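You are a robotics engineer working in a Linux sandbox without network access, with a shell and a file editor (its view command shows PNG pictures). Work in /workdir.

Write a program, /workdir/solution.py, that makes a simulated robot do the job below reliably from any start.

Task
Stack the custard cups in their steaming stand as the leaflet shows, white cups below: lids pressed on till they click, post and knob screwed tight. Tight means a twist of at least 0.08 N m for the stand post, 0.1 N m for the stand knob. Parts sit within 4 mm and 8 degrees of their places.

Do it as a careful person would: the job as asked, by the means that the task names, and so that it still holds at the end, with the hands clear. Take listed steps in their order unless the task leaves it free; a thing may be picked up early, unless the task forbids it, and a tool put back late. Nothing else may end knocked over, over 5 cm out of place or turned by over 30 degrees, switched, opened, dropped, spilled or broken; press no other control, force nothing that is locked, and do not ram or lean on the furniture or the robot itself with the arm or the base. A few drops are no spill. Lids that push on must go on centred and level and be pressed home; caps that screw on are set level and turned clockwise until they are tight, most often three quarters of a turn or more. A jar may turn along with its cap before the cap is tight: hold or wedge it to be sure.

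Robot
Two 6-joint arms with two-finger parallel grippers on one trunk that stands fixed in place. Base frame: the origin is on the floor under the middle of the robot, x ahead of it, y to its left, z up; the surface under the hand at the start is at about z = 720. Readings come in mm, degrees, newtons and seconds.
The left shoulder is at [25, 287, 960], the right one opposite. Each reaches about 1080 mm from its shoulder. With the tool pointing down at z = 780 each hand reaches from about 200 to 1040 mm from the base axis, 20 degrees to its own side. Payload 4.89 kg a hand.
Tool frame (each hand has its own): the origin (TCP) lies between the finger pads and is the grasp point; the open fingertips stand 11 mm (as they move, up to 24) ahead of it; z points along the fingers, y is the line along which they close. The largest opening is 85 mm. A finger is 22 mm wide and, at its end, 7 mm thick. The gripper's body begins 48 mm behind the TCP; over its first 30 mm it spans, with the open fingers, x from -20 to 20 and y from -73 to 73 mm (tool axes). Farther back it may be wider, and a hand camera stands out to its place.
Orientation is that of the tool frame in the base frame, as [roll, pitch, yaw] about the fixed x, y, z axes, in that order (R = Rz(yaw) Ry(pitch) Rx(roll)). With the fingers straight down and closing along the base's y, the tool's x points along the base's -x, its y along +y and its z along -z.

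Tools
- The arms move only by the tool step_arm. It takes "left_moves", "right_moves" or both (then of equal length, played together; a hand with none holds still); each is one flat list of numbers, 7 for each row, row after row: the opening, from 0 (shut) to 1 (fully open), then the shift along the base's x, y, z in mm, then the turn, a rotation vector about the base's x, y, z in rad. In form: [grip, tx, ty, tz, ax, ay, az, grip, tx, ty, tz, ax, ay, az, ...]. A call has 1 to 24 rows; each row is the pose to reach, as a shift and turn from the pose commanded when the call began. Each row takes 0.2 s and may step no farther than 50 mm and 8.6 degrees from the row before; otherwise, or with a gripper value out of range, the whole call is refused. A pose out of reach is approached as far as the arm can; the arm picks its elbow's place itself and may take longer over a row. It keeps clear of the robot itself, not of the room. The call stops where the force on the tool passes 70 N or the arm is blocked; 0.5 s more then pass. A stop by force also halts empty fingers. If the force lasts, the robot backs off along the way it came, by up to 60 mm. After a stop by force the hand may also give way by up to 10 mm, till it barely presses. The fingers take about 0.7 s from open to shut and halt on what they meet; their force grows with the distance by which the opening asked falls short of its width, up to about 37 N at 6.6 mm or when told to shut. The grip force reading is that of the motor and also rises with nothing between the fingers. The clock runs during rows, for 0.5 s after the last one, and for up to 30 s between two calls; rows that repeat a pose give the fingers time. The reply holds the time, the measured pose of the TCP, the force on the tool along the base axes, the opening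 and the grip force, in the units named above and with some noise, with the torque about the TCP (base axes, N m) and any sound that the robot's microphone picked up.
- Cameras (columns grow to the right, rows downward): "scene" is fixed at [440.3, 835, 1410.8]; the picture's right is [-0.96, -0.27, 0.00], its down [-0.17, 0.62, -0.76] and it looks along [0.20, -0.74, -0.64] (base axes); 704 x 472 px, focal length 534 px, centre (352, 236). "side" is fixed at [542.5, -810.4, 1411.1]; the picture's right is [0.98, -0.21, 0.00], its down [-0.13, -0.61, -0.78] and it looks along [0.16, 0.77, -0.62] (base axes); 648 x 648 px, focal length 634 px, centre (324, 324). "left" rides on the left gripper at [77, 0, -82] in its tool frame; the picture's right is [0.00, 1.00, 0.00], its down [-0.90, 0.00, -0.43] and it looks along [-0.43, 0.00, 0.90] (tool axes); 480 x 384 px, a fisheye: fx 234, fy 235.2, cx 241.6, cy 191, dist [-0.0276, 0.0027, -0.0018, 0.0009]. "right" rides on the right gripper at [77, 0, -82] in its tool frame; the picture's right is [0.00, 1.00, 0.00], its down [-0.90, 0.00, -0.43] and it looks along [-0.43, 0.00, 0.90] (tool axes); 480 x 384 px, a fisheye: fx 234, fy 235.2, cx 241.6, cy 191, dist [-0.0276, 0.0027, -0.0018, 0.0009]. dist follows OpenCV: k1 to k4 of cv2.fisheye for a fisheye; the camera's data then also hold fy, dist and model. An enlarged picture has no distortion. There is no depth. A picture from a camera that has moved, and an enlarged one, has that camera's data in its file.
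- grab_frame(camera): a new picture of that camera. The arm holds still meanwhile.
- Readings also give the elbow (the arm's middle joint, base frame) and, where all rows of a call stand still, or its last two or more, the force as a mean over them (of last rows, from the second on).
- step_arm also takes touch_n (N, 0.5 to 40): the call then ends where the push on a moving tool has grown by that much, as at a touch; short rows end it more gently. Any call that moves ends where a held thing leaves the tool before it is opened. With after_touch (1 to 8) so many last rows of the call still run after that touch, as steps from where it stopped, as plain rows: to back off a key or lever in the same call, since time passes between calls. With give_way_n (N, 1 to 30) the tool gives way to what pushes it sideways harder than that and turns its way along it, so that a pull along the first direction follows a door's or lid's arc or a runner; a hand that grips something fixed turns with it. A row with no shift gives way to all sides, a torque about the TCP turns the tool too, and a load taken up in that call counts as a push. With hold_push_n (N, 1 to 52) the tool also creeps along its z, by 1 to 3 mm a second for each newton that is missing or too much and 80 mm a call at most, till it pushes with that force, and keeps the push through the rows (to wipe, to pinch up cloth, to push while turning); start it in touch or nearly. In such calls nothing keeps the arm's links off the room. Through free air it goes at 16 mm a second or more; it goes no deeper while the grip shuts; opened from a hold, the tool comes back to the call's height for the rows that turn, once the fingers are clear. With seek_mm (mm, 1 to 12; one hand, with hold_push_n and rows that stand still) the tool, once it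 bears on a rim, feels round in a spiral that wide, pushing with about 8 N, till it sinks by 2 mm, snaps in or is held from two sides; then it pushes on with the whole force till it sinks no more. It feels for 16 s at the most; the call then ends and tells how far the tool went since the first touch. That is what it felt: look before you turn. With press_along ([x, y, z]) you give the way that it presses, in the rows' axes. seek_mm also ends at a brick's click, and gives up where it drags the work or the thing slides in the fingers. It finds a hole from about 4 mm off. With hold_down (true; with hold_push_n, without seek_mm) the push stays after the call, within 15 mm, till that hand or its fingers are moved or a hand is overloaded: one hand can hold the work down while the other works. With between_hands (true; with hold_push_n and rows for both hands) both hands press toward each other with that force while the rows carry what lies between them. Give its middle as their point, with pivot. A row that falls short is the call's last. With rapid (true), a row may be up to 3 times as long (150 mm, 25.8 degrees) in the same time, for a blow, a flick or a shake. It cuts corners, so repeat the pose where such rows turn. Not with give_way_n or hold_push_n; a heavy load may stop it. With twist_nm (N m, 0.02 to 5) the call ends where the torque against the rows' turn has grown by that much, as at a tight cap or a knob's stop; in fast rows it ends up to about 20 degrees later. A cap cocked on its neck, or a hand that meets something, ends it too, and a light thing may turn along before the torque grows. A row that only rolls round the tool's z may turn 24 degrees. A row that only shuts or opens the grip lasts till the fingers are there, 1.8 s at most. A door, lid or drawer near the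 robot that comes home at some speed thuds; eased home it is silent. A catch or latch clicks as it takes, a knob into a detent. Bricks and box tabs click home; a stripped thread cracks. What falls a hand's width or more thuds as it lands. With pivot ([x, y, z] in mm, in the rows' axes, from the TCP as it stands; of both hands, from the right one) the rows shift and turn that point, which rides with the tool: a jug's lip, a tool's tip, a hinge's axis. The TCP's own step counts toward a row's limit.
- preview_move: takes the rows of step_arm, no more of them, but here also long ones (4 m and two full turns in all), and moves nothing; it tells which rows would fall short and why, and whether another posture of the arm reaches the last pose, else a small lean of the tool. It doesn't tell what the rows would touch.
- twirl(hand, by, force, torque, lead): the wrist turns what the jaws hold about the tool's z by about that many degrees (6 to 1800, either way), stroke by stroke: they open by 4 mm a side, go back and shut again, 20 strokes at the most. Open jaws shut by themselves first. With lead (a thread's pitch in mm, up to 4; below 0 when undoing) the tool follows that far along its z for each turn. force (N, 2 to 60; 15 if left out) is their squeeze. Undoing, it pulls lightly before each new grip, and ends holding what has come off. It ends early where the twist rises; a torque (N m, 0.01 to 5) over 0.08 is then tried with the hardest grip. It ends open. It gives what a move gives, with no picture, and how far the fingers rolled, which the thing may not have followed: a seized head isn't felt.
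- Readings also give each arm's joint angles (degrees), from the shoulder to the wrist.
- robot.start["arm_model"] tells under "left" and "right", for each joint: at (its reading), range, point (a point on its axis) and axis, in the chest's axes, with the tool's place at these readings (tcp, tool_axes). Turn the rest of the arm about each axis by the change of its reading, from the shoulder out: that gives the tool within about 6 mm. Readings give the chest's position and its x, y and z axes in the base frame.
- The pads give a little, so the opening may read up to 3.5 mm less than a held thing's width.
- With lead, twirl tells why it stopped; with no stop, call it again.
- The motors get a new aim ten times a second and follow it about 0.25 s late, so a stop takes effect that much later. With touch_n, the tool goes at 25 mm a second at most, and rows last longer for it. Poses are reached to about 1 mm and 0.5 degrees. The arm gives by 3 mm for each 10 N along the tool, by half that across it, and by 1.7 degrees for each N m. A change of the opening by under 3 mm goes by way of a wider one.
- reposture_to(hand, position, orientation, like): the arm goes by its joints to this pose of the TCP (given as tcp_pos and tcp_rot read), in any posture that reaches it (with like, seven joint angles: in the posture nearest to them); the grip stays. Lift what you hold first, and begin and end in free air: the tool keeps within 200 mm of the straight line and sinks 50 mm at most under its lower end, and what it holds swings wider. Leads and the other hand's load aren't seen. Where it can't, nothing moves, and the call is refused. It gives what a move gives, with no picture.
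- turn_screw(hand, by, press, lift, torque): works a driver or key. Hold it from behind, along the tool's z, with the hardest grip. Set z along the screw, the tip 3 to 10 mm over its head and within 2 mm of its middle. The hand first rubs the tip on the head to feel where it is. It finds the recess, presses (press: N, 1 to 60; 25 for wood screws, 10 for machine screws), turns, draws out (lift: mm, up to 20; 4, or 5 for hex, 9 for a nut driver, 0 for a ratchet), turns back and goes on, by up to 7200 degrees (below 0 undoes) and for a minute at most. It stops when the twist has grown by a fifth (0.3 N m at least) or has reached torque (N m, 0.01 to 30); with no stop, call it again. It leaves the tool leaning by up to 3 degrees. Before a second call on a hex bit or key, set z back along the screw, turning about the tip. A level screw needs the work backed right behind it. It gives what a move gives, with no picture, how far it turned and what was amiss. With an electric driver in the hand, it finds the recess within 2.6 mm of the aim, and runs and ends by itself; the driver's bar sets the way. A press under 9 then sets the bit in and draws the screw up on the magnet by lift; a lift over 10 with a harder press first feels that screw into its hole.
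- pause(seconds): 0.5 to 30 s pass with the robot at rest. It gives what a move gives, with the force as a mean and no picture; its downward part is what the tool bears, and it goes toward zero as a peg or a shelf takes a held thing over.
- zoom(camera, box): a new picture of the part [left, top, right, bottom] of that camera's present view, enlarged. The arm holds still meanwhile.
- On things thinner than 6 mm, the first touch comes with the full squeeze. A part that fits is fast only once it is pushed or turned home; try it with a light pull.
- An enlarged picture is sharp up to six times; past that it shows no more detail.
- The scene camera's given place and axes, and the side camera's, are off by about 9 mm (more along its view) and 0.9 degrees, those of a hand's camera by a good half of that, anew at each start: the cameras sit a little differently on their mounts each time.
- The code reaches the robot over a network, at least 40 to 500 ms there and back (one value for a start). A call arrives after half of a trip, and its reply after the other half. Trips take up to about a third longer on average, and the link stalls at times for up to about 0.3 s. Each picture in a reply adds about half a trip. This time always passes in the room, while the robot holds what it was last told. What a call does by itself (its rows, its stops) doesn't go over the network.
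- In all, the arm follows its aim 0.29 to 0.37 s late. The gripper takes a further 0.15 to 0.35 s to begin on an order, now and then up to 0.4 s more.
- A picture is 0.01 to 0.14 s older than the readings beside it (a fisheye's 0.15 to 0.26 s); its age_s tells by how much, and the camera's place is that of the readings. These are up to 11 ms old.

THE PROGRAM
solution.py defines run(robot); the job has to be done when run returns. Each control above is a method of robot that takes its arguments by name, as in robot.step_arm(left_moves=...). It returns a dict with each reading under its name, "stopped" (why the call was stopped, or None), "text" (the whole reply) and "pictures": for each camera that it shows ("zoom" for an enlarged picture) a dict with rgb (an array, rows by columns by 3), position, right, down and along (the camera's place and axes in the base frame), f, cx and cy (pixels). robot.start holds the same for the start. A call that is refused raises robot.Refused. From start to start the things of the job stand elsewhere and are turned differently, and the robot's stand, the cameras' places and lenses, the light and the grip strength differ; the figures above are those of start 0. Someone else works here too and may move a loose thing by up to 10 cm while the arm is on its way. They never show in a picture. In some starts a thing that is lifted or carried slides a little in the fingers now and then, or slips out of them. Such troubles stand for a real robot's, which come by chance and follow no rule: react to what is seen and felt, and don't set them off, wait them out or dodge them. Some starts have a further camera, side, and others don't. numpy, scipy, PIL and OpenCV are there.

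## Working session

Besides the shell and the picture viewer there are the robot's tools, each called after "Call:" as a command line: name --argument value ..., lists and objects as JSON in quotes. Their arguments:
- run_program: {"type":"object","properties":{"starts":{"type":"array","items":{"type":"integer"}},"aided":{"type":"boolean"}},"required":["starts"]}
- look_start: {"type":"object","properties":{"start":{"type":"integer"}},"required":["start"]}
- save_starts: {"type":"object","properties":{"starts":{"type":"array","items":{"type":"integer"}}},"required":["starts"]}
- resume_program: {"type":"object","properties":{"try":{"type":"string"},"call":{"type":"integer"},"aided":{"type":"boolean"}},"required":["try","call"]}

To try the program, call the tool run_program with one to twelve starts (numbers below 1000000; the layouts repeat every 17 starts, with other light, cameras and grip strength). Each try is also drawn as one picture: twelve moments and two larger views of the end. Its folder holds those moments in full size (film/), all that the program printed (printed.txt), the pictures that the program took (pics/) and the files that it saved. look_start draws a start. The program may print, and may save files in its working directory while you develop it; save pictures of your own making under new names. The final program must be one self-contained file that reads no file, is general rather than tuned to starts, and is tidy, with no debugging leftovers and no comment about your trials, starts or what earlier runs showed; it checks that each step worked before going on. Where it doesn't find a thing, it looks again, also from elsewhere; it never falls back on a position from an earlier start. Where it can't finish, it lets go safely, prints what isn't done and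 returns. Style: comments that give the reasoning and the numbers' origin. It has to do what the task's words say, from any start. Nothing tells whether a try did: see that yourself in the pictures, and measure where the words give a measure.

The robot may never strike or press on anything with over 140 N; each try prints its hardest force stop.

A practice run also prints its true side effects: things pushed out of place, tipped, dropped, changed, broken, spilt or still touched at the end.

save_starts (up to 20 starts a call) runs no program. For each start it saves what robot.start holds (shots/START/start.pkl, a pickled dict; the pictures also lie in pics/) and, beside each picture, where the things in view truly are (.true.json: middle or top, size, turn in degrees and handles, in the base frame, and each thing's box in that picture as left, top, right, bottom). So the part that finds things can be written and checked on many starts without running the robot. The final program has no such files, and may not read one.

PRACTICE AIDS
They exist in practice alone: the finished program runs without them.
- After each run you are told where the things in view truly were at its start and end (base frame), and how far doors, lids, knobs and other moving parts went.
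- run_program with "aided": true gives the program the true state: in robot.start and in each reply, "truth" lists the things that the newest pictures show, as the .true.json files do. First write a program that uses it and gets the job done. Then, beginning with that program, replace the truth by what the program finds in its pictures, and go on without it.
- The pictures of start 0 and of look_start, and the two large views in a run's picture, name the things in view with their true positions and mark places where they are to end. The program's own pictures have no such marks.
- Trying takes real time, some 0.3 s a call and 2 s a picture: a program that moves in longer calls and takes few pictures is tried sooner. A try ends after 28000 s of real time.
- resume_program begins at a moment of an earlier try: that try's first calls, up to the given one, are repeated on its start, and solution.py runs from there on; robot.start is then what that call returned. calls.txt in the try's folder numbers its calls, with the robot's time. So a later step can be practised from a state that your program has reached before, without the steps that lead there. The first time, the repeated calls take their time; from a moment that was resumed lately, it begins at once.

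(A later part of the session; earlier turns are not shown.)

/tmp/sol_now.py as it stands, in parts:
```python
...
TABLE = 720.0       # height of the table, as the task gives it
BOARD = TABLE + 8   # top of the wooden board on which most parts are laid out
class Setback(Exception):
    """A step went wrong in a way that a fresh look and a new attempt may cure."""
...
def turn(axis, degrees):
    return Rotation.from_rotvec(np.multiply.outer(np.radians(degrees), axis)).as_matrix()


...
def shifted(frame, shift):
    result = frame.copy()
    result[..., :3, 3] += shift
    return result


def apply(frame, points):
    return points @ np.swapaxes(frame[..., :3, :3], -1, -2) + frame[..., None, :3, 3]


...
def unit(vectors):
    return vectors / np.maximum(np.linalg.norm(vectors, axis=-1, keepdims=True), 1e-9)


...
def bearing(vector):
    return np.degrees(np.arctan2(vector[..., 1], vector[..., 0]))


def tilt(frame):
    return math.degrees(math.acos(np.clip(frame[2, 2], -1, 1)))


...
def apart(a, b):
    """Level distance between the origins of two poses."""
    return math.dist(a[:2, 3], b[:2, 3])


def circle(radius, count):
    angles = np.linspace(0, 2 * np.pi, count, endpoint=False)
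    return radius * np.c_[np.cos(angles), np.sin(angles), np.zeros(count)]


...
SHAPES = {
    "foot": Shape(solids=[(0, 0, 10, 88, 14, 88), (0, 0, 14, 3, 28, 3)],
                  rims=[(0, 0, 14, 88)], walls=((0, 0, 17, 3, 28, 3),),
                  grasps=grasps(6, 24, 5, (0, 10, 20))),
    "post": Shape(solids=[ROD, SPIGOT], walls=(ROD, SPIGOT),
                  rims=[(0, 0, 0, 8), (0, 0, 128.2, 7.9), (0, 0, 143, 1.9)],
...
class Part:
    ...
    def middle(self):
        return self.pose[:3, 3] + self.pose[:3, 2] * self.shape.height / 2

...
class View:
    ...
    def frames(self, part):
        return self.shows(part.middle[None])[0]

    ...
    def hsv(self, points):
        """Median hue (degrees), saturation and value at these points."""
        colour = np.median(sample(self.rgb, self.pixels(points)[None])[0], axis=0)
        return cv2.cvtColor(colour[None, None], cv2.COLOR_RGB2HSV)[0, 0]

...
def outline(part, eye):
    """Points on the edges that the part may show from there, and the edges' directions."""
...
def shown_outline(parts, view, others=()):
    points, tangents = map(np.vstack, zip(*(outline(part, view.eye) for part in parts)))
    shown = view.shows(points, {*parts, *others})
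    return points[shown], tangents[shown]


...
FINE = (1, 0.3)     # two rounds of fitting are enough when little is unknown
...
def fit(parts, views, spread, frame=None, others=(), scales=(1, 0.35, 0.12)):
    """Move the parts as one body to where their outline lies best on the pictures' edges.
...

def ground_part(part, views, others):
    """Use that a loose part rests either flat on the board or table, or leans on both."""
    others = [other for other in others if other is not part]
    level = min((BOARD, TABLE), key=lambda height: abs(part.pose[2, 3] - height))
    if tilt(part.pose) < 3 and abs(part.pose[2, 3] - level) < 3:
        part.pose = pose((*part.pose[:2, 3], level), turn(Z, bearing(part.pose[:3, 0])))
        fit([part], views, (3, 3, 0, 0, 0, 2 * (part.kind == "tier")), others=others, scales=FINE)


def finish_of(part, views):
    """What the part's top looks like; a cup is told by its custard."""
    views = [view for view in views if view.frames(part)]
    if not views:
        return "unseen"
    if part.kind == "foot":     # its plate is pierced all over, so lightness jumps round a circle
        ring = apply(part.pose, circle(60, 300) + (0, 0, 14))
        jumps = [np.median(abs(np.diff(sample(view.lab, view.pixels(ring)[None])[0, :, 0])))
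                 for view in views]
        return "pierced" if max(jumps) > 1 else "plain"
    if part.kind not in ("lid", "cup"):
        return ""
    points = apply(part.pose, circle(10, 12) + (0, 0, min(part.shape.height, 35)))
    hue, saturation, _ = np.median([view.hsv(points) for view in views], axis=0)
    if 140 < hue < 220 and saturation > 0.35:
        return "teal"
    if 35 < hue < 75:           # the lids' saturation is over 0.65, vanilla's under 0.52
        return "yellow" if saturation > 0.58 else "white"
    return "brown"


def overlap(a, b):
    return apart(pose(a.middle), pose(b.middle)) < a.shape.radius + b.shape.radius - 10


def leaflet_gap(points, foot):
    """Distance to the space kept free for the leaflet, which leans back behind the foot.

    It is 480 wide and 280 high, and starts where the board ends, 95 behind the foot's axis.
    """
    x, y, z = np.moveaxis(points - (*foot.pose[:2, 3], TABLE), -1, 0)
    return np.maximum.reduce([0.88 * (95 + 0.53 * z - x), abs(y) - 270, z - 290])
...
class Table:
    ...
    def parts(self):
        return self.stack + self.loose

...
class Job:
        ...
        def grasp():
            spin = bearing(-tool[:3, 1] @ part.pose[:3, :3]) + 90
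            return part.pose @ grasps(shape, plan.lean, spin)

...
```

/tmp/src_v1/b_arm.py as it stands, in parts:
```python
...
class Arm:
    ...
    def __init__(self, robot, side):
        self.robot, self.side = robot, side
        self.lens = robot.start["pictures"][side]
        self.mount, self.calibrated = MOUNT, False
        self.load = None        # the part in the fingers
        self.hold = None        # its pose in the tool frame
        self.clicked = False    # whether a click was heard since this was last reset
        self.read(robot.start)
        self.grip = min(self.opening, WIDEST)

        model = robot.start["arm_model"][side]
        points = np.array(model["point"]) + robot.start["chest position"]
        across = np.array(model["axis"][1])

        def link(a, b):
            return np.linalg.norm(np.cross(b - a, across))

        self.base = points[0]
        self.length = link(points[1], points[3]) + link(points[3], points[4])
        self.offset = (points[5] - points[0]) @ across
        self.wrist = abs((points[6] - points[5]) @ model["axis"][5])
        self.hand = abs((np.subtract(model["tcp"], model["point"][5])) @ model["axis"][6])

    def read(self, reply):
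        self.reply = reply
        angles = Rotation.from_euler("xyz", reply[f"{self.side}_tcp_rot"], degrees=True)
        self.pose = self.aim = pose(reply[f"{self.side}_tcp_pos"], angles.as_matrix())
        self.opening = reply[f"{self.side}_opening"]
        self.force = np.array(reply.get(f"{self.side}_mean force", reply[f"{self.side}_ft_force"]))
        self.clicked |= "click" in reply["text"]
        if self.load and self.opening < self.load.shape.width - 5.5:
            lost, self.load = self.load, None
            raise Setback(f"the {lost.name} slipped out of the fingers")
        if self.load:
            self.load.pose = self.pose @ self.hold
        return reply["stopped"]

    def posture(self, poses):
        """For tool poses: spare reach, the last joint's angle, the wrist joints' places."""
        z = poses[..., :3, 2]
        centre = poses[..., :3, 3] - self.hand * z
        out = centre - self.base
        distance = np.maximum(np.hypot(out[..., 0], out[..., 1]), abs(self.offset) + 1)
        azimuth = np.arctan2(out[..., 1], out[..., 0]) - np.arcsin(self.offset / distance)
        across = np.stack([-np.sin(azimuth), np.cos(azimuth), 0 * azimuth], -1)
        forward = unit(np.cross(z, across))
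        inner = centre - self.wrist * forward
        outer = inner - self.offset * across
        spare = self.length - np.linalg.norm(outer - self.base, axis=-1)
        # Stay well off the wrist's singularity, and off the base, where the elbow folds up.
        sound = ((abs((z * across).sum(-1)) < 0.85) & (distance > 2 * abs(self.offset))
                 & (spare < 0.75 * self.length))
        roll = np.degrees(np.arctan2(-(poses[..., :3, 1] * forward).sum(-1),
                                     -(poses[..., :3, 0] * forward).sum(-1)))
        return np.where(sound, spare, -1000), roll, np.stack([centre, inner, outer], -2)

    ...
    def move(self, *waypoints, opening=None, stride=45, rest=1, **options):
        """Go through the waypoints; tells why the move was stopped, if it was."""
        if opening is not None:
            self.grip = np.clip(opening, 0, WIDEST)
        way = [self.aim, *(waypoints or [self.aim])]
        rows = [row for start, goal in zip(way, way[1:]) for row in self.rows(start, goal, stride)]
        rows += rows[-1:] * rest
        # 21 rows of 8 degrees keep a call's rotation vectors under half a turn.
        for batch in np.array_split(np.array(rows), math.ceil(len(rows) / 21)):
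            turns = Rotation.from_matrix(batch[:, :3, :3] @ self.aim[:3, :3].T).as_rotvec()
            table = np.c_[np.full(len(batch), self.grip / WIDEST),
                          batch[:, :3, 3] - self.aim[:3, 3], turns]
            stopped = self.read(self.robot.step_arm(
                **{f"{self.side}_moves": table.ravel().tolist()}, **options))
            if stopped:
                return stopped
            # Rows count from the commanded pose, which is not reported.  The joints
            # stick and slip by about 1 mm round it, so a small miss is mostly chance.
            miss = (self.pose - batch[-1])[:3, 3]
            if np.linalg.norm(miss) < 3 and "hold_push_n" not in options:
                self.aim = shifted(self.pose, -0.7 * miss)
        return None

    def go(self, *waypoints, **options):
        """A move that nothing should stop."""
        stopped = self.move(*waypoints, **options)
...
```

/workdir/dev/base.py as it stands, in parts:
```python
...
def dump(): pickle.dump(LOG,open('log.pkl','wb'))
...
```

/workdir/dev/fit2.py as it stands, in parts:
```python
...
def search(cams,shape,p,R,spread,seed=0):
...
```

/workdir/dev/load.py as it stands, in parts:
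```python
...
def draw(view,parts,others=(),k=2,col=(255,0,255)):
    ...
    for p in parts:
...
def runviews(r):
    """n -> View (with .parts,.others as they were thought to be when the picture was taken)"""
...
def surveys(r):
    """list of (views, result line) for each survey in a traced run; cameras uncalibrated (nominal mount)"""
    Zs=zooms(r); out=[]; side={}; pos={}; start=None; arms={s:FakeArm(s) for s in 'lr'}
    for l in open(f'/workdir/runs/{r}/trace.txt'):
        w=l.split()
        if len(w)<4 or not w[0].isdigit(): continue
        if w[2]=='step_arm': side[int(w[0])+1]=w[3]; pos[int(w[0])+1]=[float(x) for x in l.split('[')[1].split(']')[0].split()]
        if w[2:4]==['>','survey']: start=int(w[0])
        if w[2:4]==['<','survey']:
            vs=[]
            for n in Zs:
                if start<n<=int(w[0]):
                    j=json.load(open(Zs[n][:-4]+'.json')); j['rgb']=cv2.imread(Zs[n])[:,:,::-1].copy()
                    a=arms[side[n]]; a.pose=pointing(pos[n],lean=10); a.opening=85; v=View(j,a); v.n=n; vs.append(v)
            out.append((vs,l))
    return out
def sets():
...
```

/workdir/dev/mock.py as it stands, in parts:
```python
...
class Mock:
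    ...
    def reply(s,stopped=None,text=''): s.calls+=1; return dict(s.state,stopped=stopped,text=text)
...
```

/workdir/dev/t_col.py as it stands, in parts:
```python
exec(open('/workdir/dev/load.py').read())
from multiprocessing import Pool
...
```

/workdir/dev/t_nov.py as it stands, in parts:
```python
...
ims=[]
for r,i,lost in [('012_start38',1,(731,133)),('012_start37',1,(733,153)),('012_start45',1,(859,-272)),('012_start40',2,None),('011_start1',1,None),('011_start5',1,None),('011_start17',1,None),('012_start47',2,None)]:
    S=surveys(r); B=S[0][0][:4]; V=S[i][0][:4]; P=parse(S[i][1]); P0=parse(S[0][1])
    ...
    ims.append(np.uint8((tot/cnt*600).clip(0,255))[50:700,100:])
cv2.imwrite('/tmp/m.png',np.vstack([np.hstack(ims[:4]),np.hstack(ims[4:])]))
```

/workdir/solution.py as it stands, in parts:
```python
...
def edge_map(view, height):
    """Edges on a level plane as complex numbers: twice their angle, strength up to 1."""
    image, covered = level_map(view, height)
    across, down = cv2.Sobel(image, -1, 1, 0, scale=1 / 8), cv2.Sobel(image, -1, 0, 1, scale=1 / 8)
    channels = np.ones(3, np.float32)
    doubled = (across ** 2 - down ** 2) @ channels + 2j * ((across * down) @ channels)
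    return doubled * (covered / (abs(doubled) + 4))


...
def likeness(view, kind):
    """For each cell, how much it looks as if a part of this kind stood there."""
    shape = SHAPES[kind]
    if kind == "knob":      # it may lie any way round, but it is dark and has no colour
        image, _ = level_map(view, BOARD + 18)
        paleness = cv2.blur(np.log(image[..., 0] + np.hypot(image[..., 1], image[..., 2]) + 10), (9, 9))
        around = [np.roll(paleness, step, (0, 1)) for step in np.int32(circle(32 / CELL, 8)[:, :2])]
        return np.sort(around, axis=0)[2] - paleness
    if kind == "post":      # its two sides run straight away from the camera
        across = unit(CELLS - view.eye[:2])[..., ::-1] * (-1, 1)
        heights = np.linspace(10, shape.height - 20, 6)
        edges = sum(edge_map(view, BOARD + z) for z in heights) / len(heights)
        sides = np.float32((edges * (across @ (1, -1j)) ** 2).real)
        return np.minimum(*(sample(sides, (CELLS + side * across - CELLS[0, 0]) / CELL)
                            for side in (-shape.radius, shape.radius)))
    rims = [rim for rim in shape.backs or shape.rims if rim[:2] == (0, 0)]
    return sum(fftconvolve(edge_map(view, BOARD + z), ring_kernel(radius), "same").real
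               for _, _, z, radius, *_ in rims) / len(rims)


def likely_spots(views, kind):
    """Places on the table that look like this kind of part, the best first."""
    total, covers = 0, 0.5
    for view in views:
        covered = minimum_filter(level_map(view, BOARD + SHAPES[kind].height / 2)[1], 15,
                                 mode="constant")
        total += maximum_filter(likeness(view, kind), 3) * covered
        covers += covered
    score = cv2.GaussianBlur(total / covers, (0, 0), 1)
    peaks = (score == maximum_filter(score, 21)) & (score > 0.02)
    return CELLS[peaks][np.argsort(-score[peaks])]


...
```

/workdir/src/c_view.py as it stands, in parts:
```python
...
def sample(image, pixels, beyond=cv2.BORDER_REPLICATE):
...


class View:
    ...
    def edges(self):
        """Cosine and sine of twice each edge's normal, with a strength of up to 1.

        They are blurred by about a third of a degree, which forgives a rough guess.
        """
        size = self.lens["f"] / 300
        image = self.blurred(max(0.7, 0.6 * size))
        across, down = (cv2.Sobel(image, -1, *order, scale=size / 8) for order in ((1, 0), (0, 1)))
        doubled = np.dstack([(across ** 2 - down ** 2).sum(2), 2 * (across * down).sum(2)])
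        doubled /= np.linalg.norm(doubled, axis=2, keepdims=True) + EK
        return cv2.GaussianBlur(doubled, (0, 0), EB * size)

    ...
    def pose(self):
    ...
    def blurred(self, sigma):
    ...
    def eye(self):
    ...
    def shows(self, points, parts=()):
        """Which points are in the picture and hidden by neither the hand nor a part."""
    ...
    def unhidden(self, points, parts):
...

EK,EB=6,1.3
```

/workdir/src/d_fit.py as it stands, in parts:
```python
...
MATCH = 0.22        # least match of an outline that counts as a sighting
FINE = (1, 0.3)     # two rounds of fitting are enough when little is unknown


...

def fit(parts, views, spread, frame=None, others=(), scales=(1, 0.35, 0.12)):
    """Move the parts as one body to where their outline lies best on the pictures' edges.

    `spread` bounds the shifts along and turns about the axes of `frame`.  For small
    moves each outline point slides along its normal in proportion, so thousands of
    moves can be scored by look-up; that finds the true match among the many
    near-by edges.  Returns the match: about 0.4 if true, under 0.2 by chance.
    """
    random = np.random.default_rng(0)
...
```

```bash
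cd /workdir; python - <<'E'
def sub(path, pairs):
    s=open(path).read()
    for a,b in pairs:
        assert s.count(a)==1,(path,a,s.count(a))
        s=s.replace(a,b)
    open(path,'w').write(s)
sub('src/b_arm.py',[
('''        self.hold = None        # its pose in the tool frame
        self.clicked = False    # whether a click was heard since this was last reset
''','''        self.grasp = None       # how that is held
        self.hold = None        # its pose in the tool frame
        self.clicked = False    # whether a lid was heard to snap on since this was last reset
'''),
('''        self.clicked |= "click" in reply["text"]
        if self.load and self.opening < self.load.shape.width - 5.5:
            lost, self.load = self.load, None
            raise Setback(f"the {lost.name} slipped out of the fingers")
        if self.load:
            self.load.pose = self.pose @ self.hold
        return reply["stopped"]
''','''        self.clicked |= "snap" in str(reply.get("heard"))
        if self.load:
            self.load.pose = self.pose @ self.hold
            # The pads give by up to 3.5 mm; fingers that are closer still hold nothing.
            if self.opening < self.grasp.width - 5.5 or "left the tool" in str(reply["stopped"]):
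                lost, self.load = self.load, None
                raise Setback(f"the {lost.name} slipped out of the fingers")
        return reply["stopped"]
'''),
('''        self.reply = reply
''',''),
('''        # Stay well off the wrist's singularity, and off the base, where the elbow folds up.
        sound = ((abs((z * across).sum(-1)) < 0.85) & (distance > 2 * abs(self.offset))
                 & (spare < 0.75 * self.length))
''','''        # Stay well off the wrist's singularity, off the arm's own base, where the elbow
        # folds up, and off the other arm's, which mirrors it.
        other = np.linalg.norm((centre - self.base * (1, -1, 1))[..., :2], axis=-1)
        sound = ((abs((z * across).sum(-1)) < 0.85) & (distance > 285)
                 & (spare < self.length - 160) & (other > 300))
'''),
('''            miss = (self.pose - batch[-1])[:3, 3]
            if np.linalg.norm(miss) < 3 and "hold_push_n" not in options:
                self.aim = shifted(self.pose, -0.7 * miss)
''','''            miss = (self.pose - batch[-1])[:3, 3]
            if "hold_push_n" not in options:
                if np.linalg.norm(miss) > 8:
                    return "it fell short of its goal"
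                if np.linalg.norm(miss) < 3:
                    self.aim = shifted(self.pose, -0.7 * miss)
'''),
])
sub('src/c_view.py',[
('''keepdims=True) + EK
        return cv2.GaussianBlur(doubled, (0, 0), EB * size)''','''keepdims=True) + 6
        return cv2.GaussianBlur(doubled, (0, 0), 1.3 * size)'''),
('''[0, 0]

EK,EB=6,1.3
''','''[0, 0]
'''),
])
E
tail -c 200 src/c_view.py
cat > src/e_find.py <<'E'


# ------------------------------------------------------------- finding parts

CELL = 2.0      # mm per cell of the table maps
CELLS = np.stack(np.meshgrid(np.arange(170, 1170, CELL), np.arange(-700, 836, CELL)), -1)
KIT = {"tier": ["", ""], "foot": ["pierced"], "cover": [""], "lid": ["yellow", "teal"] * 3,
       "cup": ["white", "brown"] * 3, "post": [""], "knob": [""]}
# Tilts at which a part may come to rest: on the board's 8 mm edge, on another part, on its
# side or upside down.
TILTS = {"foot": (), "tier": (7,), "cover": (9,), "lid": (14, 35), "cup": (16, 50, 86, 180),
         "post": (90,), "knob": (20, 70, 96, 180)}
# How far a fit may tip a part, which bridges those tilts.
LEANS = {"foot": 1, "tier": 4, "cover": 6, "lid": 14, "cup": 16, "post": 4, "knob": 16}
# Turns to try for the parts that are not quite round: three rings, eight flutes.
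TWISTS = {"tier": np.arange(-60, 60, 20), "knob": np.arange(-15, 30, 15)}


def level_map(view, height, parts=()):
    """The picture laid out on a level plane, and where it shows that plane."""
    coarse = np.dstack([CELLS[::4, ::4] + 1.5 * CELL, np.full(CELLS[::4, ::4].shape[:2], height)])
    pixels = cv2.resize(view.pixels(coarse).astype(np.float32), None, fx=4, fy=4)
    shown = view.shows(coarse.reshape(-1, 3), parts).reshape(coarse.shape[:2])
    return sample(view.blurred(0.7), pixels), shown.repeat(4, 0).repeat(4, 1)


def edge_map(view, height):
    """Edges on a level plane as complex numbers: twice their angle, strength up to 1."""
    image, covered = level_map(view, height)
    across, down = cv2.Sobel(image, -1, 1, 0, scale=1 / 8), cv2.Sobel(image, -1, 0, 1, scale=1 / 8)
    channels = np.ones(3, np.float32)
    doubled = (across ** 2 - down ** 2) @ channels + 2j * ((across * down) @ channels)
    return doubled * (covered / (abs(doubled) + 4))


def ring_kernel(radius):
    reach = int(radius / CELL) + 3
    rows, columns = np.mgrid[-reach:reach + 1, -reach:reach + 1] * CELL
    weights = np.exp(-((np.hypot(rows, columns) - radius) / CELL) ** 2)
    return np.complex64(weights / weights.sum() * np.exp(-2j * np.arctan2(rows, columns)))


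def likeness(view, kind):
    """For each cell, how much it looks as if a part of this kind stood there."""
    shape = SHAPES[kind]
    if kind == "knob":      # it may lie any way round, but it is dark and has no colour
        light, red, yellow = np.moveaxis(level_map(view, BOARD + 18)[0], -1, 0)
        paleness = cv2.blur(np.log(light + np.hypot(red, yellow) + 10), (9, 9))
        around = [np.roll(paleness, step, (0, 1)) for step in np.int32(circle(32 / CELL, 8)[:, :2])]
        return np.sort(around, axis=0)[2] - paleness
    if kind == "post":      # its two sides run straight away from the camera
        across = unit(CELLS - view.eye[:2])[..., ::-1] * (-1, 1)
        heights = np.linspace(10, shape.height - 20, 6)
        edges = sum(edge_map(view, BOARD + z) for z in heights) / len(heights)
        sides = np.float32((edges * (across @ (1, -1j)) ** 2).real)
        return np.minimum(*(sample(sides, (CELLS + side * across - CELLS[0, 0]) / CELL)
                            for side in (-shape.radius, shape.radius)))
    rims = [rim for rim in shape.backs or shape.rims if rim[:2] == (0, 0)]
    return sum(fftconvolve(edge_map(view, BOARD + z), ring_kernel(radius), "same").real
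               for _, _, z, radius, *_ in rims) / len(rims)


def peaks(score):
    """The spots at which a map peaks, the highest first."""
    tops = (score == maximum_filter(score, 21)) & (score > 0.02)
    return CELLS[tops][np.argsort(-score[tops])]


def likely_spots(views, kind):
    """Spots on the table that look like this kind of part."""
    total, covers = 0, 0.5
    for view in views:
        covered = level_map(view, BOARD + SHAPES[kind].height / 2)[1]
        covered = minimum_filter(covered, 15, mode="constant")
        total += maximum_filter(likeness(view, kind), 3) * covered
        covers += covered
    return peaks(cv2.GaussianBlur(total / covers, (0, 0), 1))


def changed_spots(views, earlier, known, near):
    """Spots with edges that neither were there earlier nor belong to a known part.

    Those near the given place count for more.
    """
    total, covers = 0, 0.5
    for view, before in zip(views, earlier):
        covered = minimum_filter(level_map(view, BOARD, known)[1], 9, mode="constant")
        new, old = abs(edge_map(view, BOARD)), abs(edge_map(before, BOARD))
        total += (new - maximum_filter(old, 5)).clip(0) * covered
        covers += covered
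    score = cv2.GaussianBlur(total / covers, (0, 0), 14 / CELL)
    return peaks(score / (1 + np.linalg.norm(CELLS - near[:2], axis=2) / 300))


def locate(part, views, reach, others=(), scales=THOROUGH):
    """Fit a part that is within `reach` of where it is thought to be; returns the match."""
    others = [other for other in others if other is not part]
    lean, twists = LEANS[part.kind], TWISTS.get(part.kind, ())
    spin = 0.55 * (twists[1] - twists[0]) if len(twists) else 0
    spread = np.array([reach, reach, min(reach, 7), lean, lean, spin])

    def fitted(trial, spread, scales):
        frame = pose(trial.middle, trial.pose[:3, :3])
        return fit([trial], views, spread, frame, others, scales)

    if spin:
        trials = [Part(part.kind, part.pose @ pose(rotation=turn(Z, twist))) for twist in twists]
        part.pose = max(trials, key=lambda trial: fitted(trial, spread, FINE)).pose
        spread /= 2
    return fitted(part, spread, scales)


def matches(view, part, shifts):
    """How well the part's outline lies along the picture's edges after each of these shifts."""
    points, tangents = outline(part, view.eye)
    shown = view.unhidden(points, [part])
    points, tangents = points[shown], tangents[shown]
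    along = 2 * np.radians(bearing(view.pixels(points + 0.1 * tangents) - view.pixels(points)))
    edges = sample(view.edges, view.pixels(points + shifts[:, None]), cv2.BORDER_CONSTANT)
    return -np.einsum("spc,pc->s", edges, np.c_[np.cos(along), np.sin(along)]) / len(points)


def seek(part, view, reach, others):
    """Find a part within `reach` of where it is thought to be, however it lies.

    Returns the best match as a new part.  The part may have fallen onto others.
    """
    others = [other for other in others if other is not part]
    steps = np.arange(-reach, reach + 1, 2.5)
    shifts = np.array([(x, y, 0) for x, y in product(steps, steps) if math.hypot(x, y) <= reach])
    for x, y, radius, top in (column for other in others for column in other.columns()):
        over = np.linalg.norm((part.middle + shifts)[:, :2] - (x, y), axis=1) < radius + 5
        shifts[over, 2] = shifts[over, 2].clip(top - BOARD)

    def placed(rotation):
        trial = Part(part.kind, pose(rotation=rotation), part.finish)
        # Halfway between table and board; the fit finds out which it is.
        ground = (TABLE + BOARD) / 2 - trial.bottom
        trial.pose = shifted(trial.pose, (*(part.middle - trial.middle)[:2], ground))
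        scores = matches(view, trial, shifts)
        trial.pose, trial.quality = shifted(trial.pose, shifts[scores.argmax()]), scores.max()
        return trial

    # A long, thin part needs finer steps of heading.
    headings = circle(1, 72 if part.kind == "post" else 12)
    twists = turn(Z, TWISTS.get(part.kind, np.zeros(1)))
    trials = [Part(part.kind, part.pose, part.finish)]
    for tipped in ([np.eye(3)], *(turn(headings, np.array(tip)) for tip in TILTS[part.kind])):
        options = [placed(tip @ twist) for tip, twist in product(tipped, twists)]
        trials += sorted(options, key=lambda option: -option.quality)[:2]
    for trial, play in zip(trials, [min(reach, 10)] + [6] * len(trials)):
        locate(trial, [view], play, others, FINE)
        # A good match of a few points means little; nor can two parts be in one place.
        shown = len(shown_outline([trial], view, others)[0])
        trial.quality *= min(1, shown / len(shown_outline([trial], view)[0].clip(1) * 0.6))
        trial.quality *= all(math.dist(trial.middle, other.middle) > 10 for other in others)
    best = max(trials, key=lambda trial: trial.quality)
    if best.quality:
        locate(best, [view], 3, others)
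    return best
E
```

```text
), saturation and value at these points."""
        colour = np.median(sample(self.rgb, self.pixels(points)[None])[0], axis=0)
        return cv2.cvtColor(colour[None, None], cv2.COLOR_RGB2HSV)[0, 0]
```

```bash
cd /workdir; python - <<'E'
s=open('src/e_find.py').read()
a=s.index("        # A good match of a few points means little")
b=s.index("        trial.quality *= all(")
s=s[:a]+'''        # A good match of a few points means little, and two parts cannot be in one place.
        shown = len(shown_outline([trial], view, others)[0]) / len(outline(trial, view.eye)[0])
        trial.quality *= min(1, shown / 0.4)
'''+s[b:]
s+='''

def ground_part(part, views, others):
    """Use that a part which is nearly level, on the board or the table, is quite so."""
    others = [other for other in others if other is not part]
    level = min((BOARD, TABLE), key=lambda height: abs(part.pose[2, 3] - height))
    if tilt(part.pose) < 3 and abs(part.pose[2, 3] - level) < 3:
        part.pose = pose((*part.pose[:2, 3], level), turn(Z, bearing(part.pose[:3, 0])))
        fit([part], views, (3, 3, 0, 0, 0, 2 * (part.kind in TWISTS)), None, others, FINE)


def colour_of(part, views):
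    """Hue, saturation and value of a lid's top or of the custard in a cup."""
    points = apply(part.pose, circle(10, 12) + (0, 0, min(part.shape.height, 35)))
    return np.median([view.hsv(points) for view in views if view.frames(part)], axis=0)


def finish_of(part, views):
    """What the part's top looks like; a cup is told by its custard."""
    views = [view for view in views if view.frames(part)]
    if not views:
        return "unseen"
    if part.kind == "foot":     # its plate is pierced all over, so lightness jumps round a circle
        ring = apply(part.pose, circle(60, 300) + (0, 0, 14))
        jumps = [np.median(abs(np.diff(sample(view.lab, view.pixels(ring)[None])[0, :, 0])))
                 for view in views]
        return "pierced" if max(jumps) > 1 else "plain"
    if part.kind not in ("lid", "cup"):
        return ""
    hue, saturation, _ = colour_of(part, views)
    if 140 < hue < 220 and saturation > 0.3:
        return "teal"
    # Saturation: a gleam on chocolate is under 0.17, vanilla 0.2 to 0.55, a yellow lid over
    # 0.55.  Bright light blurs that last bound, so each kind has the benefit of the doubt.
    if 35 < hue < 75 and saturation > 0.17:
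        return "yellow" if saturation > (0.47 if part.kind == "lid" else 0.62) else "white"
    return "brown"


def overlap(a, b):
    return apart(pose(a.middle), pose(b.middle)) < a.shape.radius + b.shape.radius - 10


def leaflet_gap(points, foot):
    """Distance to the space kept free for the leaflet, which leans back behind the foot.

    It is 480 wide and 280 high, and starts where the board ends, 95 behind the foot's axis.
    """
    x, y, z = np.moveaxis(points - (*foot[:2], TABLE), -1, 0)
    return np.maximum.reduce([0.88 * (95 + 0.53 * z - x), abs(y) - 270, z - 290])


def vacant(trial, known):
    """Whether the trial stands clear of known parts and of the leaflet with its drawings."""
    return not any(overlap(trial, part)
                   or part.kind == "foot" and leaflet_gap(trial.middle, part.middle) < 0
                   for part in known)


def find_parts(views, known):
    """The parts of the kit that wide pictures show standing, other than the known ones.

    The most telling shapes go first, since each part found rules out a place.
    """
    found = list(known)

    def wanted(trial):
        if not vacant(trial, found):
            return False
        trial.finish = finish_of(trial, views)
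        return KIT[trial.kind].count(trial.finish) > sum(part.name == trial.name for part in found)

    def merit(trial):   # from afar a vanilla cup can pass for a pale yellow lid
        return trial.quality + (colour_of(trial, views)[1] / 2 if trial.kind == "lid" else 0)

    for kind in KIT:
        missing = len(KIT[kind]) - sum(part.kind == kind for part in found)
        if not missing:
            continue
        trials = (Part(kind, pose((*spot, BOARD))) for spot in likely_spots(views, kind))
        trials = list(islice(filter(wanted, trials), missing + 3))
        # From afar the knob's outline tells less than its darkness, so it keeps that order.
        if kind != "knob":
            for trial in trials:
                # Until they are calibrated the hands' cameras disagree, so each fit uses one.
                showing = [view for view in views if view.frames(trial)]
                arm = min(showing, key=lambda view: apart(view.pose, trial.pose)).arm
                locate(trial, [view for view in showing if view.arm is arm], 8, found)
            trials = [trial for trial in trials if trial.quality > MATCH and wanted(trial)]
            trials.sort(key=merit, reverse=True)
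        for trial in trials:
            if wanted(trial):
                found.append(trial)
    return found[len(known):]
'''
open('src/e_find.py','w').write(s)
s=open('src/d_fit.py').read()
s=s.replace('''FINE = (1, 0.3)     # two rounds of fitting are enough when little is unknown
''','''THOROUGH = (1, 0.35, 0.12)      # shares of the spread that the rounds of a fit search
FINE = (1, 0.3)                 # two rounds are enough when little is unknown
''').replace("others=(), scales=(1, 0.35, 0.12)):","others=(), scales=THOROUGH):")
open('src/d_fit.py','w').write(s)
E
cat > dev/t_sets.py <<'E'
exec(open('/workdir/dev/load.py').read())
from multiprocessing import Pool
S=list(sets())
def job(i):
    r,V,F=S[i]; t=time.time(); G=find_parts(V,[])
    err=[min([math.dist(p.middle[:2],m[:2]) for p in G if (p.kind,p.finish)==(k,f)],default=999) for k,m,f in F]
    return f'{r} {len(G)} worst {max(err):.0f} {F[np.argmax(err)][0]} tilt{max(tilt(p.pose) for p in G if p.kind=="post"):.1f} {time.time()-t:.0f}s'
print(*Pool(2).map(job,range(len(S))),sep='\n')
E
cat > dev/t_seek.py <<'E'
exec(open('/workdir/dev/load.py').read())
from multiprocessing import Pool
import re
def job(a):
    r,n,ref=a; v=runviews(r)[n]; t=time.time(); p=v.parts[0]
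    others=[o for o in v.others]
    s=seek(p,v,10,others)
    im=draw(v,[s],others,1); cv2.putText(im,f'{r[9:]}:{n} q{s.quality:.2f} t{tilt(s.pose):.0f} b{s.bottom:.1f}',(3,24),0,0.8,(0,0,255),2)
    return r,n,p.kind,s.pose,s.quality,ref,cv2.resize(im,(260,260),interpolation=cv2.INTER_AREA),time.time()-t
A=[]
for r in ['011_start1','011_start5','011_start17']+[os.path.basename(x) for x in sorted(glob.glob('runs/012*'))]:
    L=open(f'runs/{r}/trace.txt').read().split('\n')
    for i,l in enumerate(L):
        if '> close_in' in l:
            for m in L[i+1:i+14]:
                if ' fit ' in m:
                    k=re.search(r'(\w+)@\[([^\]]*)\]t([\d.]+)y(\S+)q([\d.-]+)',m); A.append((r,int(m.split()[0]),(k[1],np.array(k[2].split(),float),float(k[3]),float(k[4]),float(k[5])))); break
if sys.argv[1:]: A=[a for a in A if a[2][0] in sys.argv[1:]]
print(len(A))
R=Pool(2).map(job,A); pickle.dump(R,open('/tmp/seek.pkl','wb'))
odd=[]
for r,n,k,P,q,ref,im,t in R:
    if math.dist(P[:3,3],ref[1])>4 or abs(tilt(P)-ref[2])>4 or q<.25: odd.append(im); print(r,n,k,P[:3,3],f't{tilt(P):.0f} q{q:.2f}',ref[1:])
for k in SHAPES:
    Q=np.array([(x[4],x[7]) for x in R if x[2]==k])
    if len(Q): print(k,len(Q),np.percentile(Q[:,0],[0,10,50,100]),Q[:,1].mean().round(1))
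odd=odd[:36]
while len(odd)%6 or not odd: odd.append(R[0][6]*0)
cv2.imwrite('/tmp/m.png',np.vstack([np.hstack(odd[i:i+6]) for i in range(0,len(odd),6)]))
E
time python dev/t_sets.py
```

```text
006_start6 18 worst 10 knob tilt0.4 27s
007_start2 18 worst 8 knob tilt1.1 25s
008_start4 18 worst 2 cup tilt0.9 25s
008_start7 18 worst 12 knob tilt0.2 24s
008_start9 18 worst 8 knob tilt0.3 27s
008_start12 18 worst 7 knob tilt0.3 26s
008_start13 18 worst 9 knob tilt0.3 25s
008_start17 18 worst 4 knob tilt0.6 26s
008_start20 18 worst 3 knob tilt0.1 26s
008_start27 18 worst 9 knob tilt0.3 23s
008_start31 18 worst 8 knob tilt0.4 20s
008_start33 18 worst 6 knob tilt0.1 22s
011_start1 18 worst 17 knob tilt1.1 24s
011_start5 18 worst 7 knob tilt2.7 22s
011_start17 18 worst 5 cup tilt1.5 22s
012_start34 18 worst 7 cup tilt0.7 23s
012_start37 18 worst 10 knob tilt0.6 22s
012_start38 18 worst 6 cup tilt0.0 23s
012_start40 18 worst 5 post tilt0.7 25s
012_start41 18 worst 13 knob tilt0.1 24s
012_start42 18 worst 6 knob tilt2.2 24s
012_start44 18 worst 9 knob tilt0.7 22s
012_start45 18 worst 12 knob tilt0.6 24s
012_start47 18 worst 13 knob tilt0.6 24s
012_start49 18 worst 6 knob tilt1.2 20s
real	5m7.449s
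user	9m18.715s
sys	0m29.820s
```

```bash
cd /workdir; time python dev/t_seek.py
```

```text
263
012_start34 347 cover [669.03 391.05 727.98] t1 q0.42 (array([672.7, 391.6, 719.9]), 0.2, -0.0, 0.48)
012_start34 349 cover [668.68 391.37 728.07] t0 q0.43 (array([672.2, 391.9, 720.1]), 0.1, -0.0, 0.48)
012_start34 366 cover [669.17 391.32 728.49] t1 q0.42 (array([672.6, 390.2, 719.7]), 0.2, 0.0, 0.49)
012_start34 368 cover [668.85 391.07 728.41] t1 q0.43 (array([672.1, 389.8, 720.2]), 0.1, 0.0, 0.48)
012_start34 426 knob [ 936.99 -365.76  739.57] t96 q0.39 (array([ 934.9, -364.7,  742.8]), 101.9, 144.5, 0.24)
012_start34 430 knob [ 937.31 -365.77  739.64] t96 q0.40 (array([ 939.3, -365.4,  736. ]), 97.4, -145.8, 0.25)
012_start34 444 knob [621.23  -9.67 746.06] t95 q0.34 (array([621.1,  -9.8, 748.1]), 100.5, 84.3, 0.21)
012_start34 462 knob [621.35  -9.57 745.85] t95 q0.33 (array([621.3,  -9.9, 748.4]), 100.3, 101.8, 0.21)
012_start37 175 lid [611.6   76.48 727.48] t10 q0.41 (array([611.8,  76.7, 727.5]), 17.5, 0.1, 0.42)
012_start38 142 cup [730.67 137.62 765.75] t178 q0.29 (array([741.3, 124.2, 727.4]), 20.9, -0.7, 0.17)
012_start38 204 cup [727.03 139.56 770.59] t178 q0.36 (array([744.3, 122. , 728. ]), 25.0, -0.0, 0.26)
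012_start38 206 cup [727.27 139.26 769.57] t178 q0.32 (array([736. , 133.3, 718.2]), 0.7, 0.2, 0.23)
012_start38 208 cup [726.28 139.   771.77] t179 q0.37 (array([739.7, 139.6, 713.6]), 4.5, -0.0, 0.18)
012_start40 72 post [ 568.53 -180.22  726.99] t0 q0.35 (array([ 567.9, -179.6,  717.3]), 0.2, 0.0, 0.24)
012_start41 339 cover [739.86 511.9  727.24] t0 q0.41 (array([744.3, 513.3, 719.6]), 0.1, 0.0, 0.42)
012_start41 341 cover [739.6  511.92 727.3 ] t0 q0.41 (array([743.9, 513.3, 720.3]), 0.1, 0.0, 0.4)
012_start41 375 knob [ 865.62 -366.69  719.66] t1 q0.43 (array([ 865.9, -366.7,  718.4]), 5.5, 1.5, 0.28)
012_start41 377 knob [ 865.61 -367.05  719.4 ] t1 q0.43 (array([ 864.4, -367. ,  719. ]), 6.6, 2.3, 0.25)
012_start42 259 cup [ 564.37 -344.45  726.66] t17 q0.42 (array([ 558.3, -345.8,  725.7]), 7.5, 0.1, 0.37)
012_start42 363 knob [ 670.35 -356.    728.01] t1 q0.41 (array([ 677.6, -356.3,  722.4]), 12.9, -3.7, 0.28)
012_start42 365 knob [ 669.9  -356.21  728.22] t1 q0.42 (array([ 680.3, -354.5,  724.3]), 21.4, -5.0, 0.28)
012_start42 367 knob [ 670.26 -355.91  728.02] t0 q0.42 (array([ 671.8, -355.8,  724. ]), 6.9, -7.2, 0.25)
012_start42 371 knob [ 669.94 -355.84  728.23] t1 q0.39 (array([ 672.4, -355.5,  722.8]), 2.0, 8.8, 0.27)
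012_start42 387 knob [ 670.06 -356.    728.03] t1 q0.40 (array([ 677.5, -354.4,  721.8]), 12.2, -5.5, 0.27)
012_start42 389 knob [ 670.04 -356.    727.98] t0 q0.40 (array([ 678.6, -360.3,  723.5]), 18.7, -20.2, 0.24)
012_start42 393 knob [ 670.41 -356.17  727.81] t0 q0.40 (array([ 672.3, -357.5,  723.2]), 5.6, 2.2, 0.23)
012_start42 397 knob [ 669.91 -356.18  727.89] t0 q0.39 (array([ 673. , -353.3,  721.3]), 3.7, 9.1, 0.26)
012_start42 399 knob [ 670.03 -356.2   728.38] t1 q0.40 (array([ 671.4, -354.3,  724.2]), 3.2, 8.9, 0.25)
012_start44 371 cover [746.   589.78 727.67] t0 q0.37 (array([749.5, 591.9, 719.4]), 0.5, -0.0, 0.38)
012_start44 388 cover [746.11 589.8  727.61] t1 q0.36 (array([750.4, 589.7, 718.7]), 0.3, -0.0, 0.41)
012_start44 390 cover [745.91 590.07 727.46] t0 q0.37 (array([750.3, 590. , 718.8]), 0.3, -0.0, 0.42)
012_start44 428 knob [ 919.17 -255.57  716.85] t21 q0.29 (array([ 919.7, -254.9,  714.2]), 14.5, 14.2, 0.18)
012_start44 443 knob [ 928.37 -252.95  735.59] t75 q0.28 (array([ 937.7, -246.9,  728.4]), 79.3, -172.4, 0.22)
012_start44 458 knob [ 930.76 -253.6   730.71] t67 q0.29 (array([ 924.4, -237.4,  727.6]), 74.9, -84.0, 0.19)
012_start45 350 knob [992.22 -79.93 719.22] t1 q0.44 (array([993.3, -78.8, 719. ]), 11.4, -7.5, 0.23)
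012_start45 352 knob [992.37 -79.83 719.06] t1 q0.46 (array([992.5, -79.7, 717.7]), 6.4, -3.5, 0.27)
012_start45 376 knob [ 857.74 -273.65  738.41] t96 q0.40 (array([ 858.7, -273. ,  737.1]), 102.6, 24.4, 0.26)
012_start45 391 knob [616.74 -20.   736.48] t70 q0.42 (array([610.8,  -2.4, 731.6]), 11.4, -9.5, 0.22)
012_start45 396 knob [616.96 -19.79 737.72] t70 q0.39 (array([616.7, -20.3, 738.4]), 76.1, 141.8, 0.26)
012_start45 398 knob [617.15 -19.19 736.7 ] t70 q0.39 (array([615.9, -19. , 739.8]), 75.4, 136.7, 0.26)
012_start45 417 knob [617.07 -19.64 737.67] t70 q0.39 (array([618.4, -21. , 733.6]), 71.1, 107.5, 0.2)
012_start47 350 cover [620.62 412.84 727.26] t0 q0.39 (array([624.6, 413.4, 719.1]), 0.1, 0.0, 0.42)
012_start47 352 cover [621.01 412.75 727.28] t0 q0.38 (array([624.6, 413.2, 719.7]), 0.2, 0.0, 0.42)
012_start47 409 knob [ 941.53 -346.32  719.42] t3 q0.41 (array([ 943.9, -344.4,  715.6]), 7.2, -9.8, 0.24)
012_start47 411 knob [ 940.05 -345.75  719.86] t0 q0.41 (array([ 950.8, -344.6,  714.7]), 20.5, 1.6, 0.26)
012_start47 413 knob [ 940.31 -346.07  719.72] t0 q0.41 (array([ 955.2, -347.4,  714.2]), 27.4, 2.6, 0.29)
012_start47 415 knob [ 940.94 -346.21  719.05] t0 q0.40 (array([ 953.9, -350.6,  714.2]), 25.2, -1.9, 0.26)
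012_start47 417 knob [ 961.82 -353.84  740.7 ] t90 q0.27 (array([ 950.2, -350. ,  715.6]), 21.8, 1.5, 0.27)
012_start47 467 knob [ 648.69 -552.64  735.77] t93 q0.10 (array([ 634. , -551.8,  749.6]), 91.9, 138.4, 0.15)
012_start49 380 knob [ 799.12 -200.05  728.15] t0 q0.40 (array([ 801.7, -201.7,  722.4]), 4.3, -0.3, 0.25)
012_start49 385 knob [ 799.7  -200.03  728.1 ] t1 q0.36 (array([ 802. , -199.2,  723.2]), 1.7, 8.5, 0.24)
012_start49 401 knob [ 799.04 -200.04  727.94] t0 q0.39 (array([ 801.6, -201.5,  722.4]), 4.5, -3.3, 0.25)
012_start49 420 knob [ 799.14 -200.3   728.24] t0 q0.39 (array([ 801.4, -201.5,  723. ]), 5.5, -12.4, 0.25)
012_start49 429 knob [ 799.1  -199.95  728.48] t0 q0.39 (array([ 802. , -201.4,  722.3]), 3.9, 14.9, 0.25)
foot 3 [0.4  0.41 0.44 0.46] 0.3
post 16 [0.35 0.36 0.39 0.45] 0.8
tier 20 [0.26 0.32 0.34 0.38] 5.3
cup 80 [0.29 0.35 0.38 0.43] 1.0
lid 78 [0.38 0.4  0.42 0.45] 0.5
cover 19 [0.34 0.37 0.4  0.43] 0.7
knob 47 [0.1  0.31 0.4  0.46] 3.3
real	3m31.518s
user	6m46.133s
sys	0m5.229s
```

```bash
cd /workdir; python - <<'E'
import pickle,cv2,numpy as np
R=pickle.load(open('/tmp/seek.pkl','rb'))
S=[x[6] for x in R if x[4]<.31 or (x[0],x[1]) in (('012_start37',175),('012_start42',259))]
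while len(S)%6: S.append(S[0]*0)
cv2.imwrite('/tmp/m.png',np.vstack([np.hstack(S[i:i+6]) for i in range(0,len(S),6)]))
E
```

```text
(no output)
```

View /tmp/m.png

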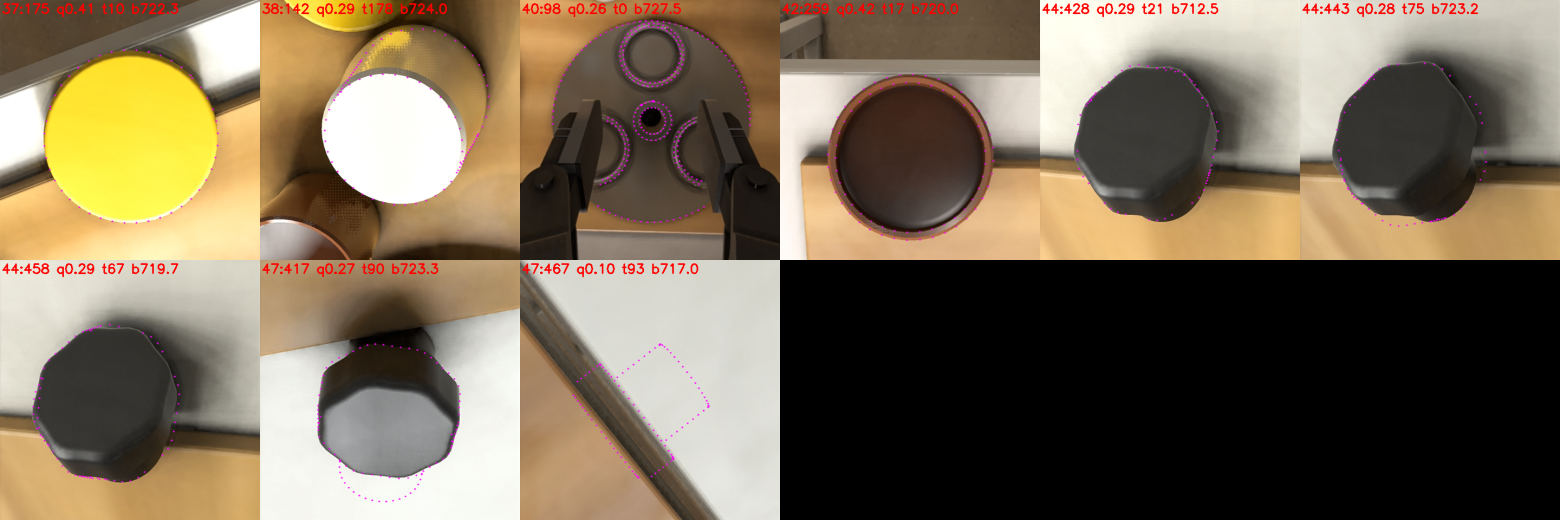

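```bash
cd /workdir; sed -i 's/"knob": (20, 70, 96, 180)}/"knob": (20, 45, 70, 96, 180)}/' src/e_find.py; sed -i 's/s=seek(p,v,10,others)/s=seek(p,v,20,others)/' dev/t_seek.py; python dev/t_seek.py knob | grep -E "start4[47]|^knob"; python - <<'E'
import pickle,cv2,numpy as np
R=pickle.load(open('/tmp/seek.pkl','rb'))
S=[x[6] for x in R if x[4]<.35 or x[0]=='012_start44']
while len(S)%6: S.append(S[0]*0)
cv2.imwrite('/tmp/m.png',np.vstack([np.hstack(S[i:i+6]) for i in range(0,len(S),6)]))
E
```

```text
012_start44 428 knob [ 921.99 -253.14  738.21] t73 q0.25 (array([ 919.7, -254.9,  714.2]), 14.5, 14.2, 0.18)
012_start44 443 knob [ 928.37 -252.95  735.59] t75 q0.28 (array([ 937.7, -246.9,  728.4]), 79.3, -172.4, 0.22)
012_start44 458 knob [ 930.76 -253.6   730.71] t67 q0.29 (array([ 924.4, -237.4,  727.6]), 74.9, -84.0, 0.19)
012_start47 409 knob [ 941.53 -346.32  719.42] t3 q0.41 (array([ 943.9, -344.4,  715.6]), 7.2, -9.8, 0.24)
012_start47 411 knob [ 940.05 -345.75  719.86] t0 q0.41 (array([ 950.8, -344.6,  714.7]), 20.5, 1.6, 0.26)
012_start47 413 knob [ 940.31 -346.07  719.72] t0 q0.41 (array([ 955.2, -347.4,  714.2]), 27.4, 2.6, 0.29)
012_start47 415 knob [ 940.65 -346.18  719.26] t0 q0.40 (array([ 953.9, -350.6,  714.2]), 25.2, -1.9, 0.26)
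012_start47 417 knob [ 940.29 -346.27  719.47] t0 q0.42 (array([ 950.2, -350. ,  715.6]), 21.8, 1.5, 0.27)
012_start47 467 knob [ 656.35 -551.94  742.71] t95 q0.16 (array([ 634. , -551.8,  749.6]), 91.9, 138.4, 0.15)
knob 47 [0.16 0.33 0.4  0.46] 4.5
```

View /tmp/m.png

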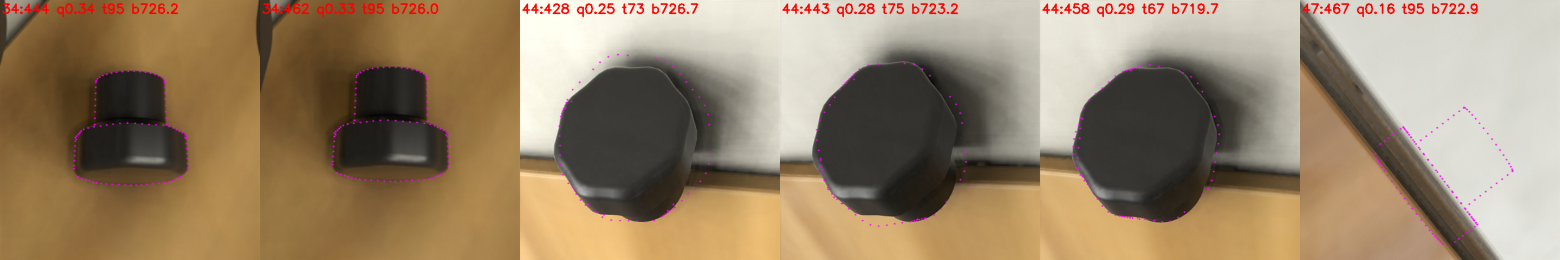

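```bash
cd /workdir; cat > /tmp/k44.py <<'E'
exec(open('/workdir/dev/load.py').read())
from multiprocessing import Pool
V=runviews('012_start44'); V=[V[n] for n in (428,443,458)]
print([v.eye for v in V],[v.parts[0].middle for v in V])
def job(a):
    t,h,z=a; R=turn(np.array([math.cos(math.radians(h)),math.sin(math.radians(h)),0]),np.array(t))
    p=Part('knob',pose(np.array([918,-253,z])-R[:,2]*14.4,R)); locate(p,V,10,scales=FINE); locate(p,V,3); return p
R=sorted(Pool(2).map(job,[(t,h,z) for t in (20,40,60,80) for h in range(0,360,30) for z in (738,)]),key=lambda p:-p.quality)
for p in R[:6]: print(p.middle,round(tilt(p.pose)),bearing(p.pose[:3,2]).round(),round(p.bottom,1),round(p.quality,2))
cv2.imwrite('/tmp/m.png',np.hstack([cv2.resize(draw(v,[R[0]],k=1),(500,500)) for v in V]))
for v in V:
    p=Part('knob',R[0].pose); print(locate(p,[v],3),p.middle,tilt(p.pose),matches(v,R[0],np.zeros((1,3))))
E
python /tmp/k44.py
```

```text
[array([ 847.25, -357.71,  843.32]), array([ 825.95, -347.25,  833.43]), array([ 846.37, -361.08,  841.28])] [array([ 913.93, -256.54,  730.9 ]), array([ 914.22, -256.97,  730.99]), array([ 913.84, -256.89,  731.07])]
[ 915.19 -255.43  735.07] 70 -95.0 718.9 0.36
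[ 915.14 -255.49  735.16] 70 -95.0 719.0 0.36
[ 915.28 -255.34  734.98] 70 -95.0 718.8 0.35
[ 921.83 -257.27  733.46] 67 -150.0 716.8 0.29
[ 921.21 -258.05  734.1 ] 66 -151.0 717.4 0.27
[ 920.86 -258.46  734.43] 66 -152.0 717.8 0.27
0.3897896409034729 [ 915.26 -255.5   735.17] 70.2058539744249 [0.58]
0.3940472900867462 [ 915.02 -255.7   735.16] 70.33991562594143 [0.53]
0.3971530497074127 [ 914.81 -255.69  735.44] 70.1622682412938 [0.57]
```

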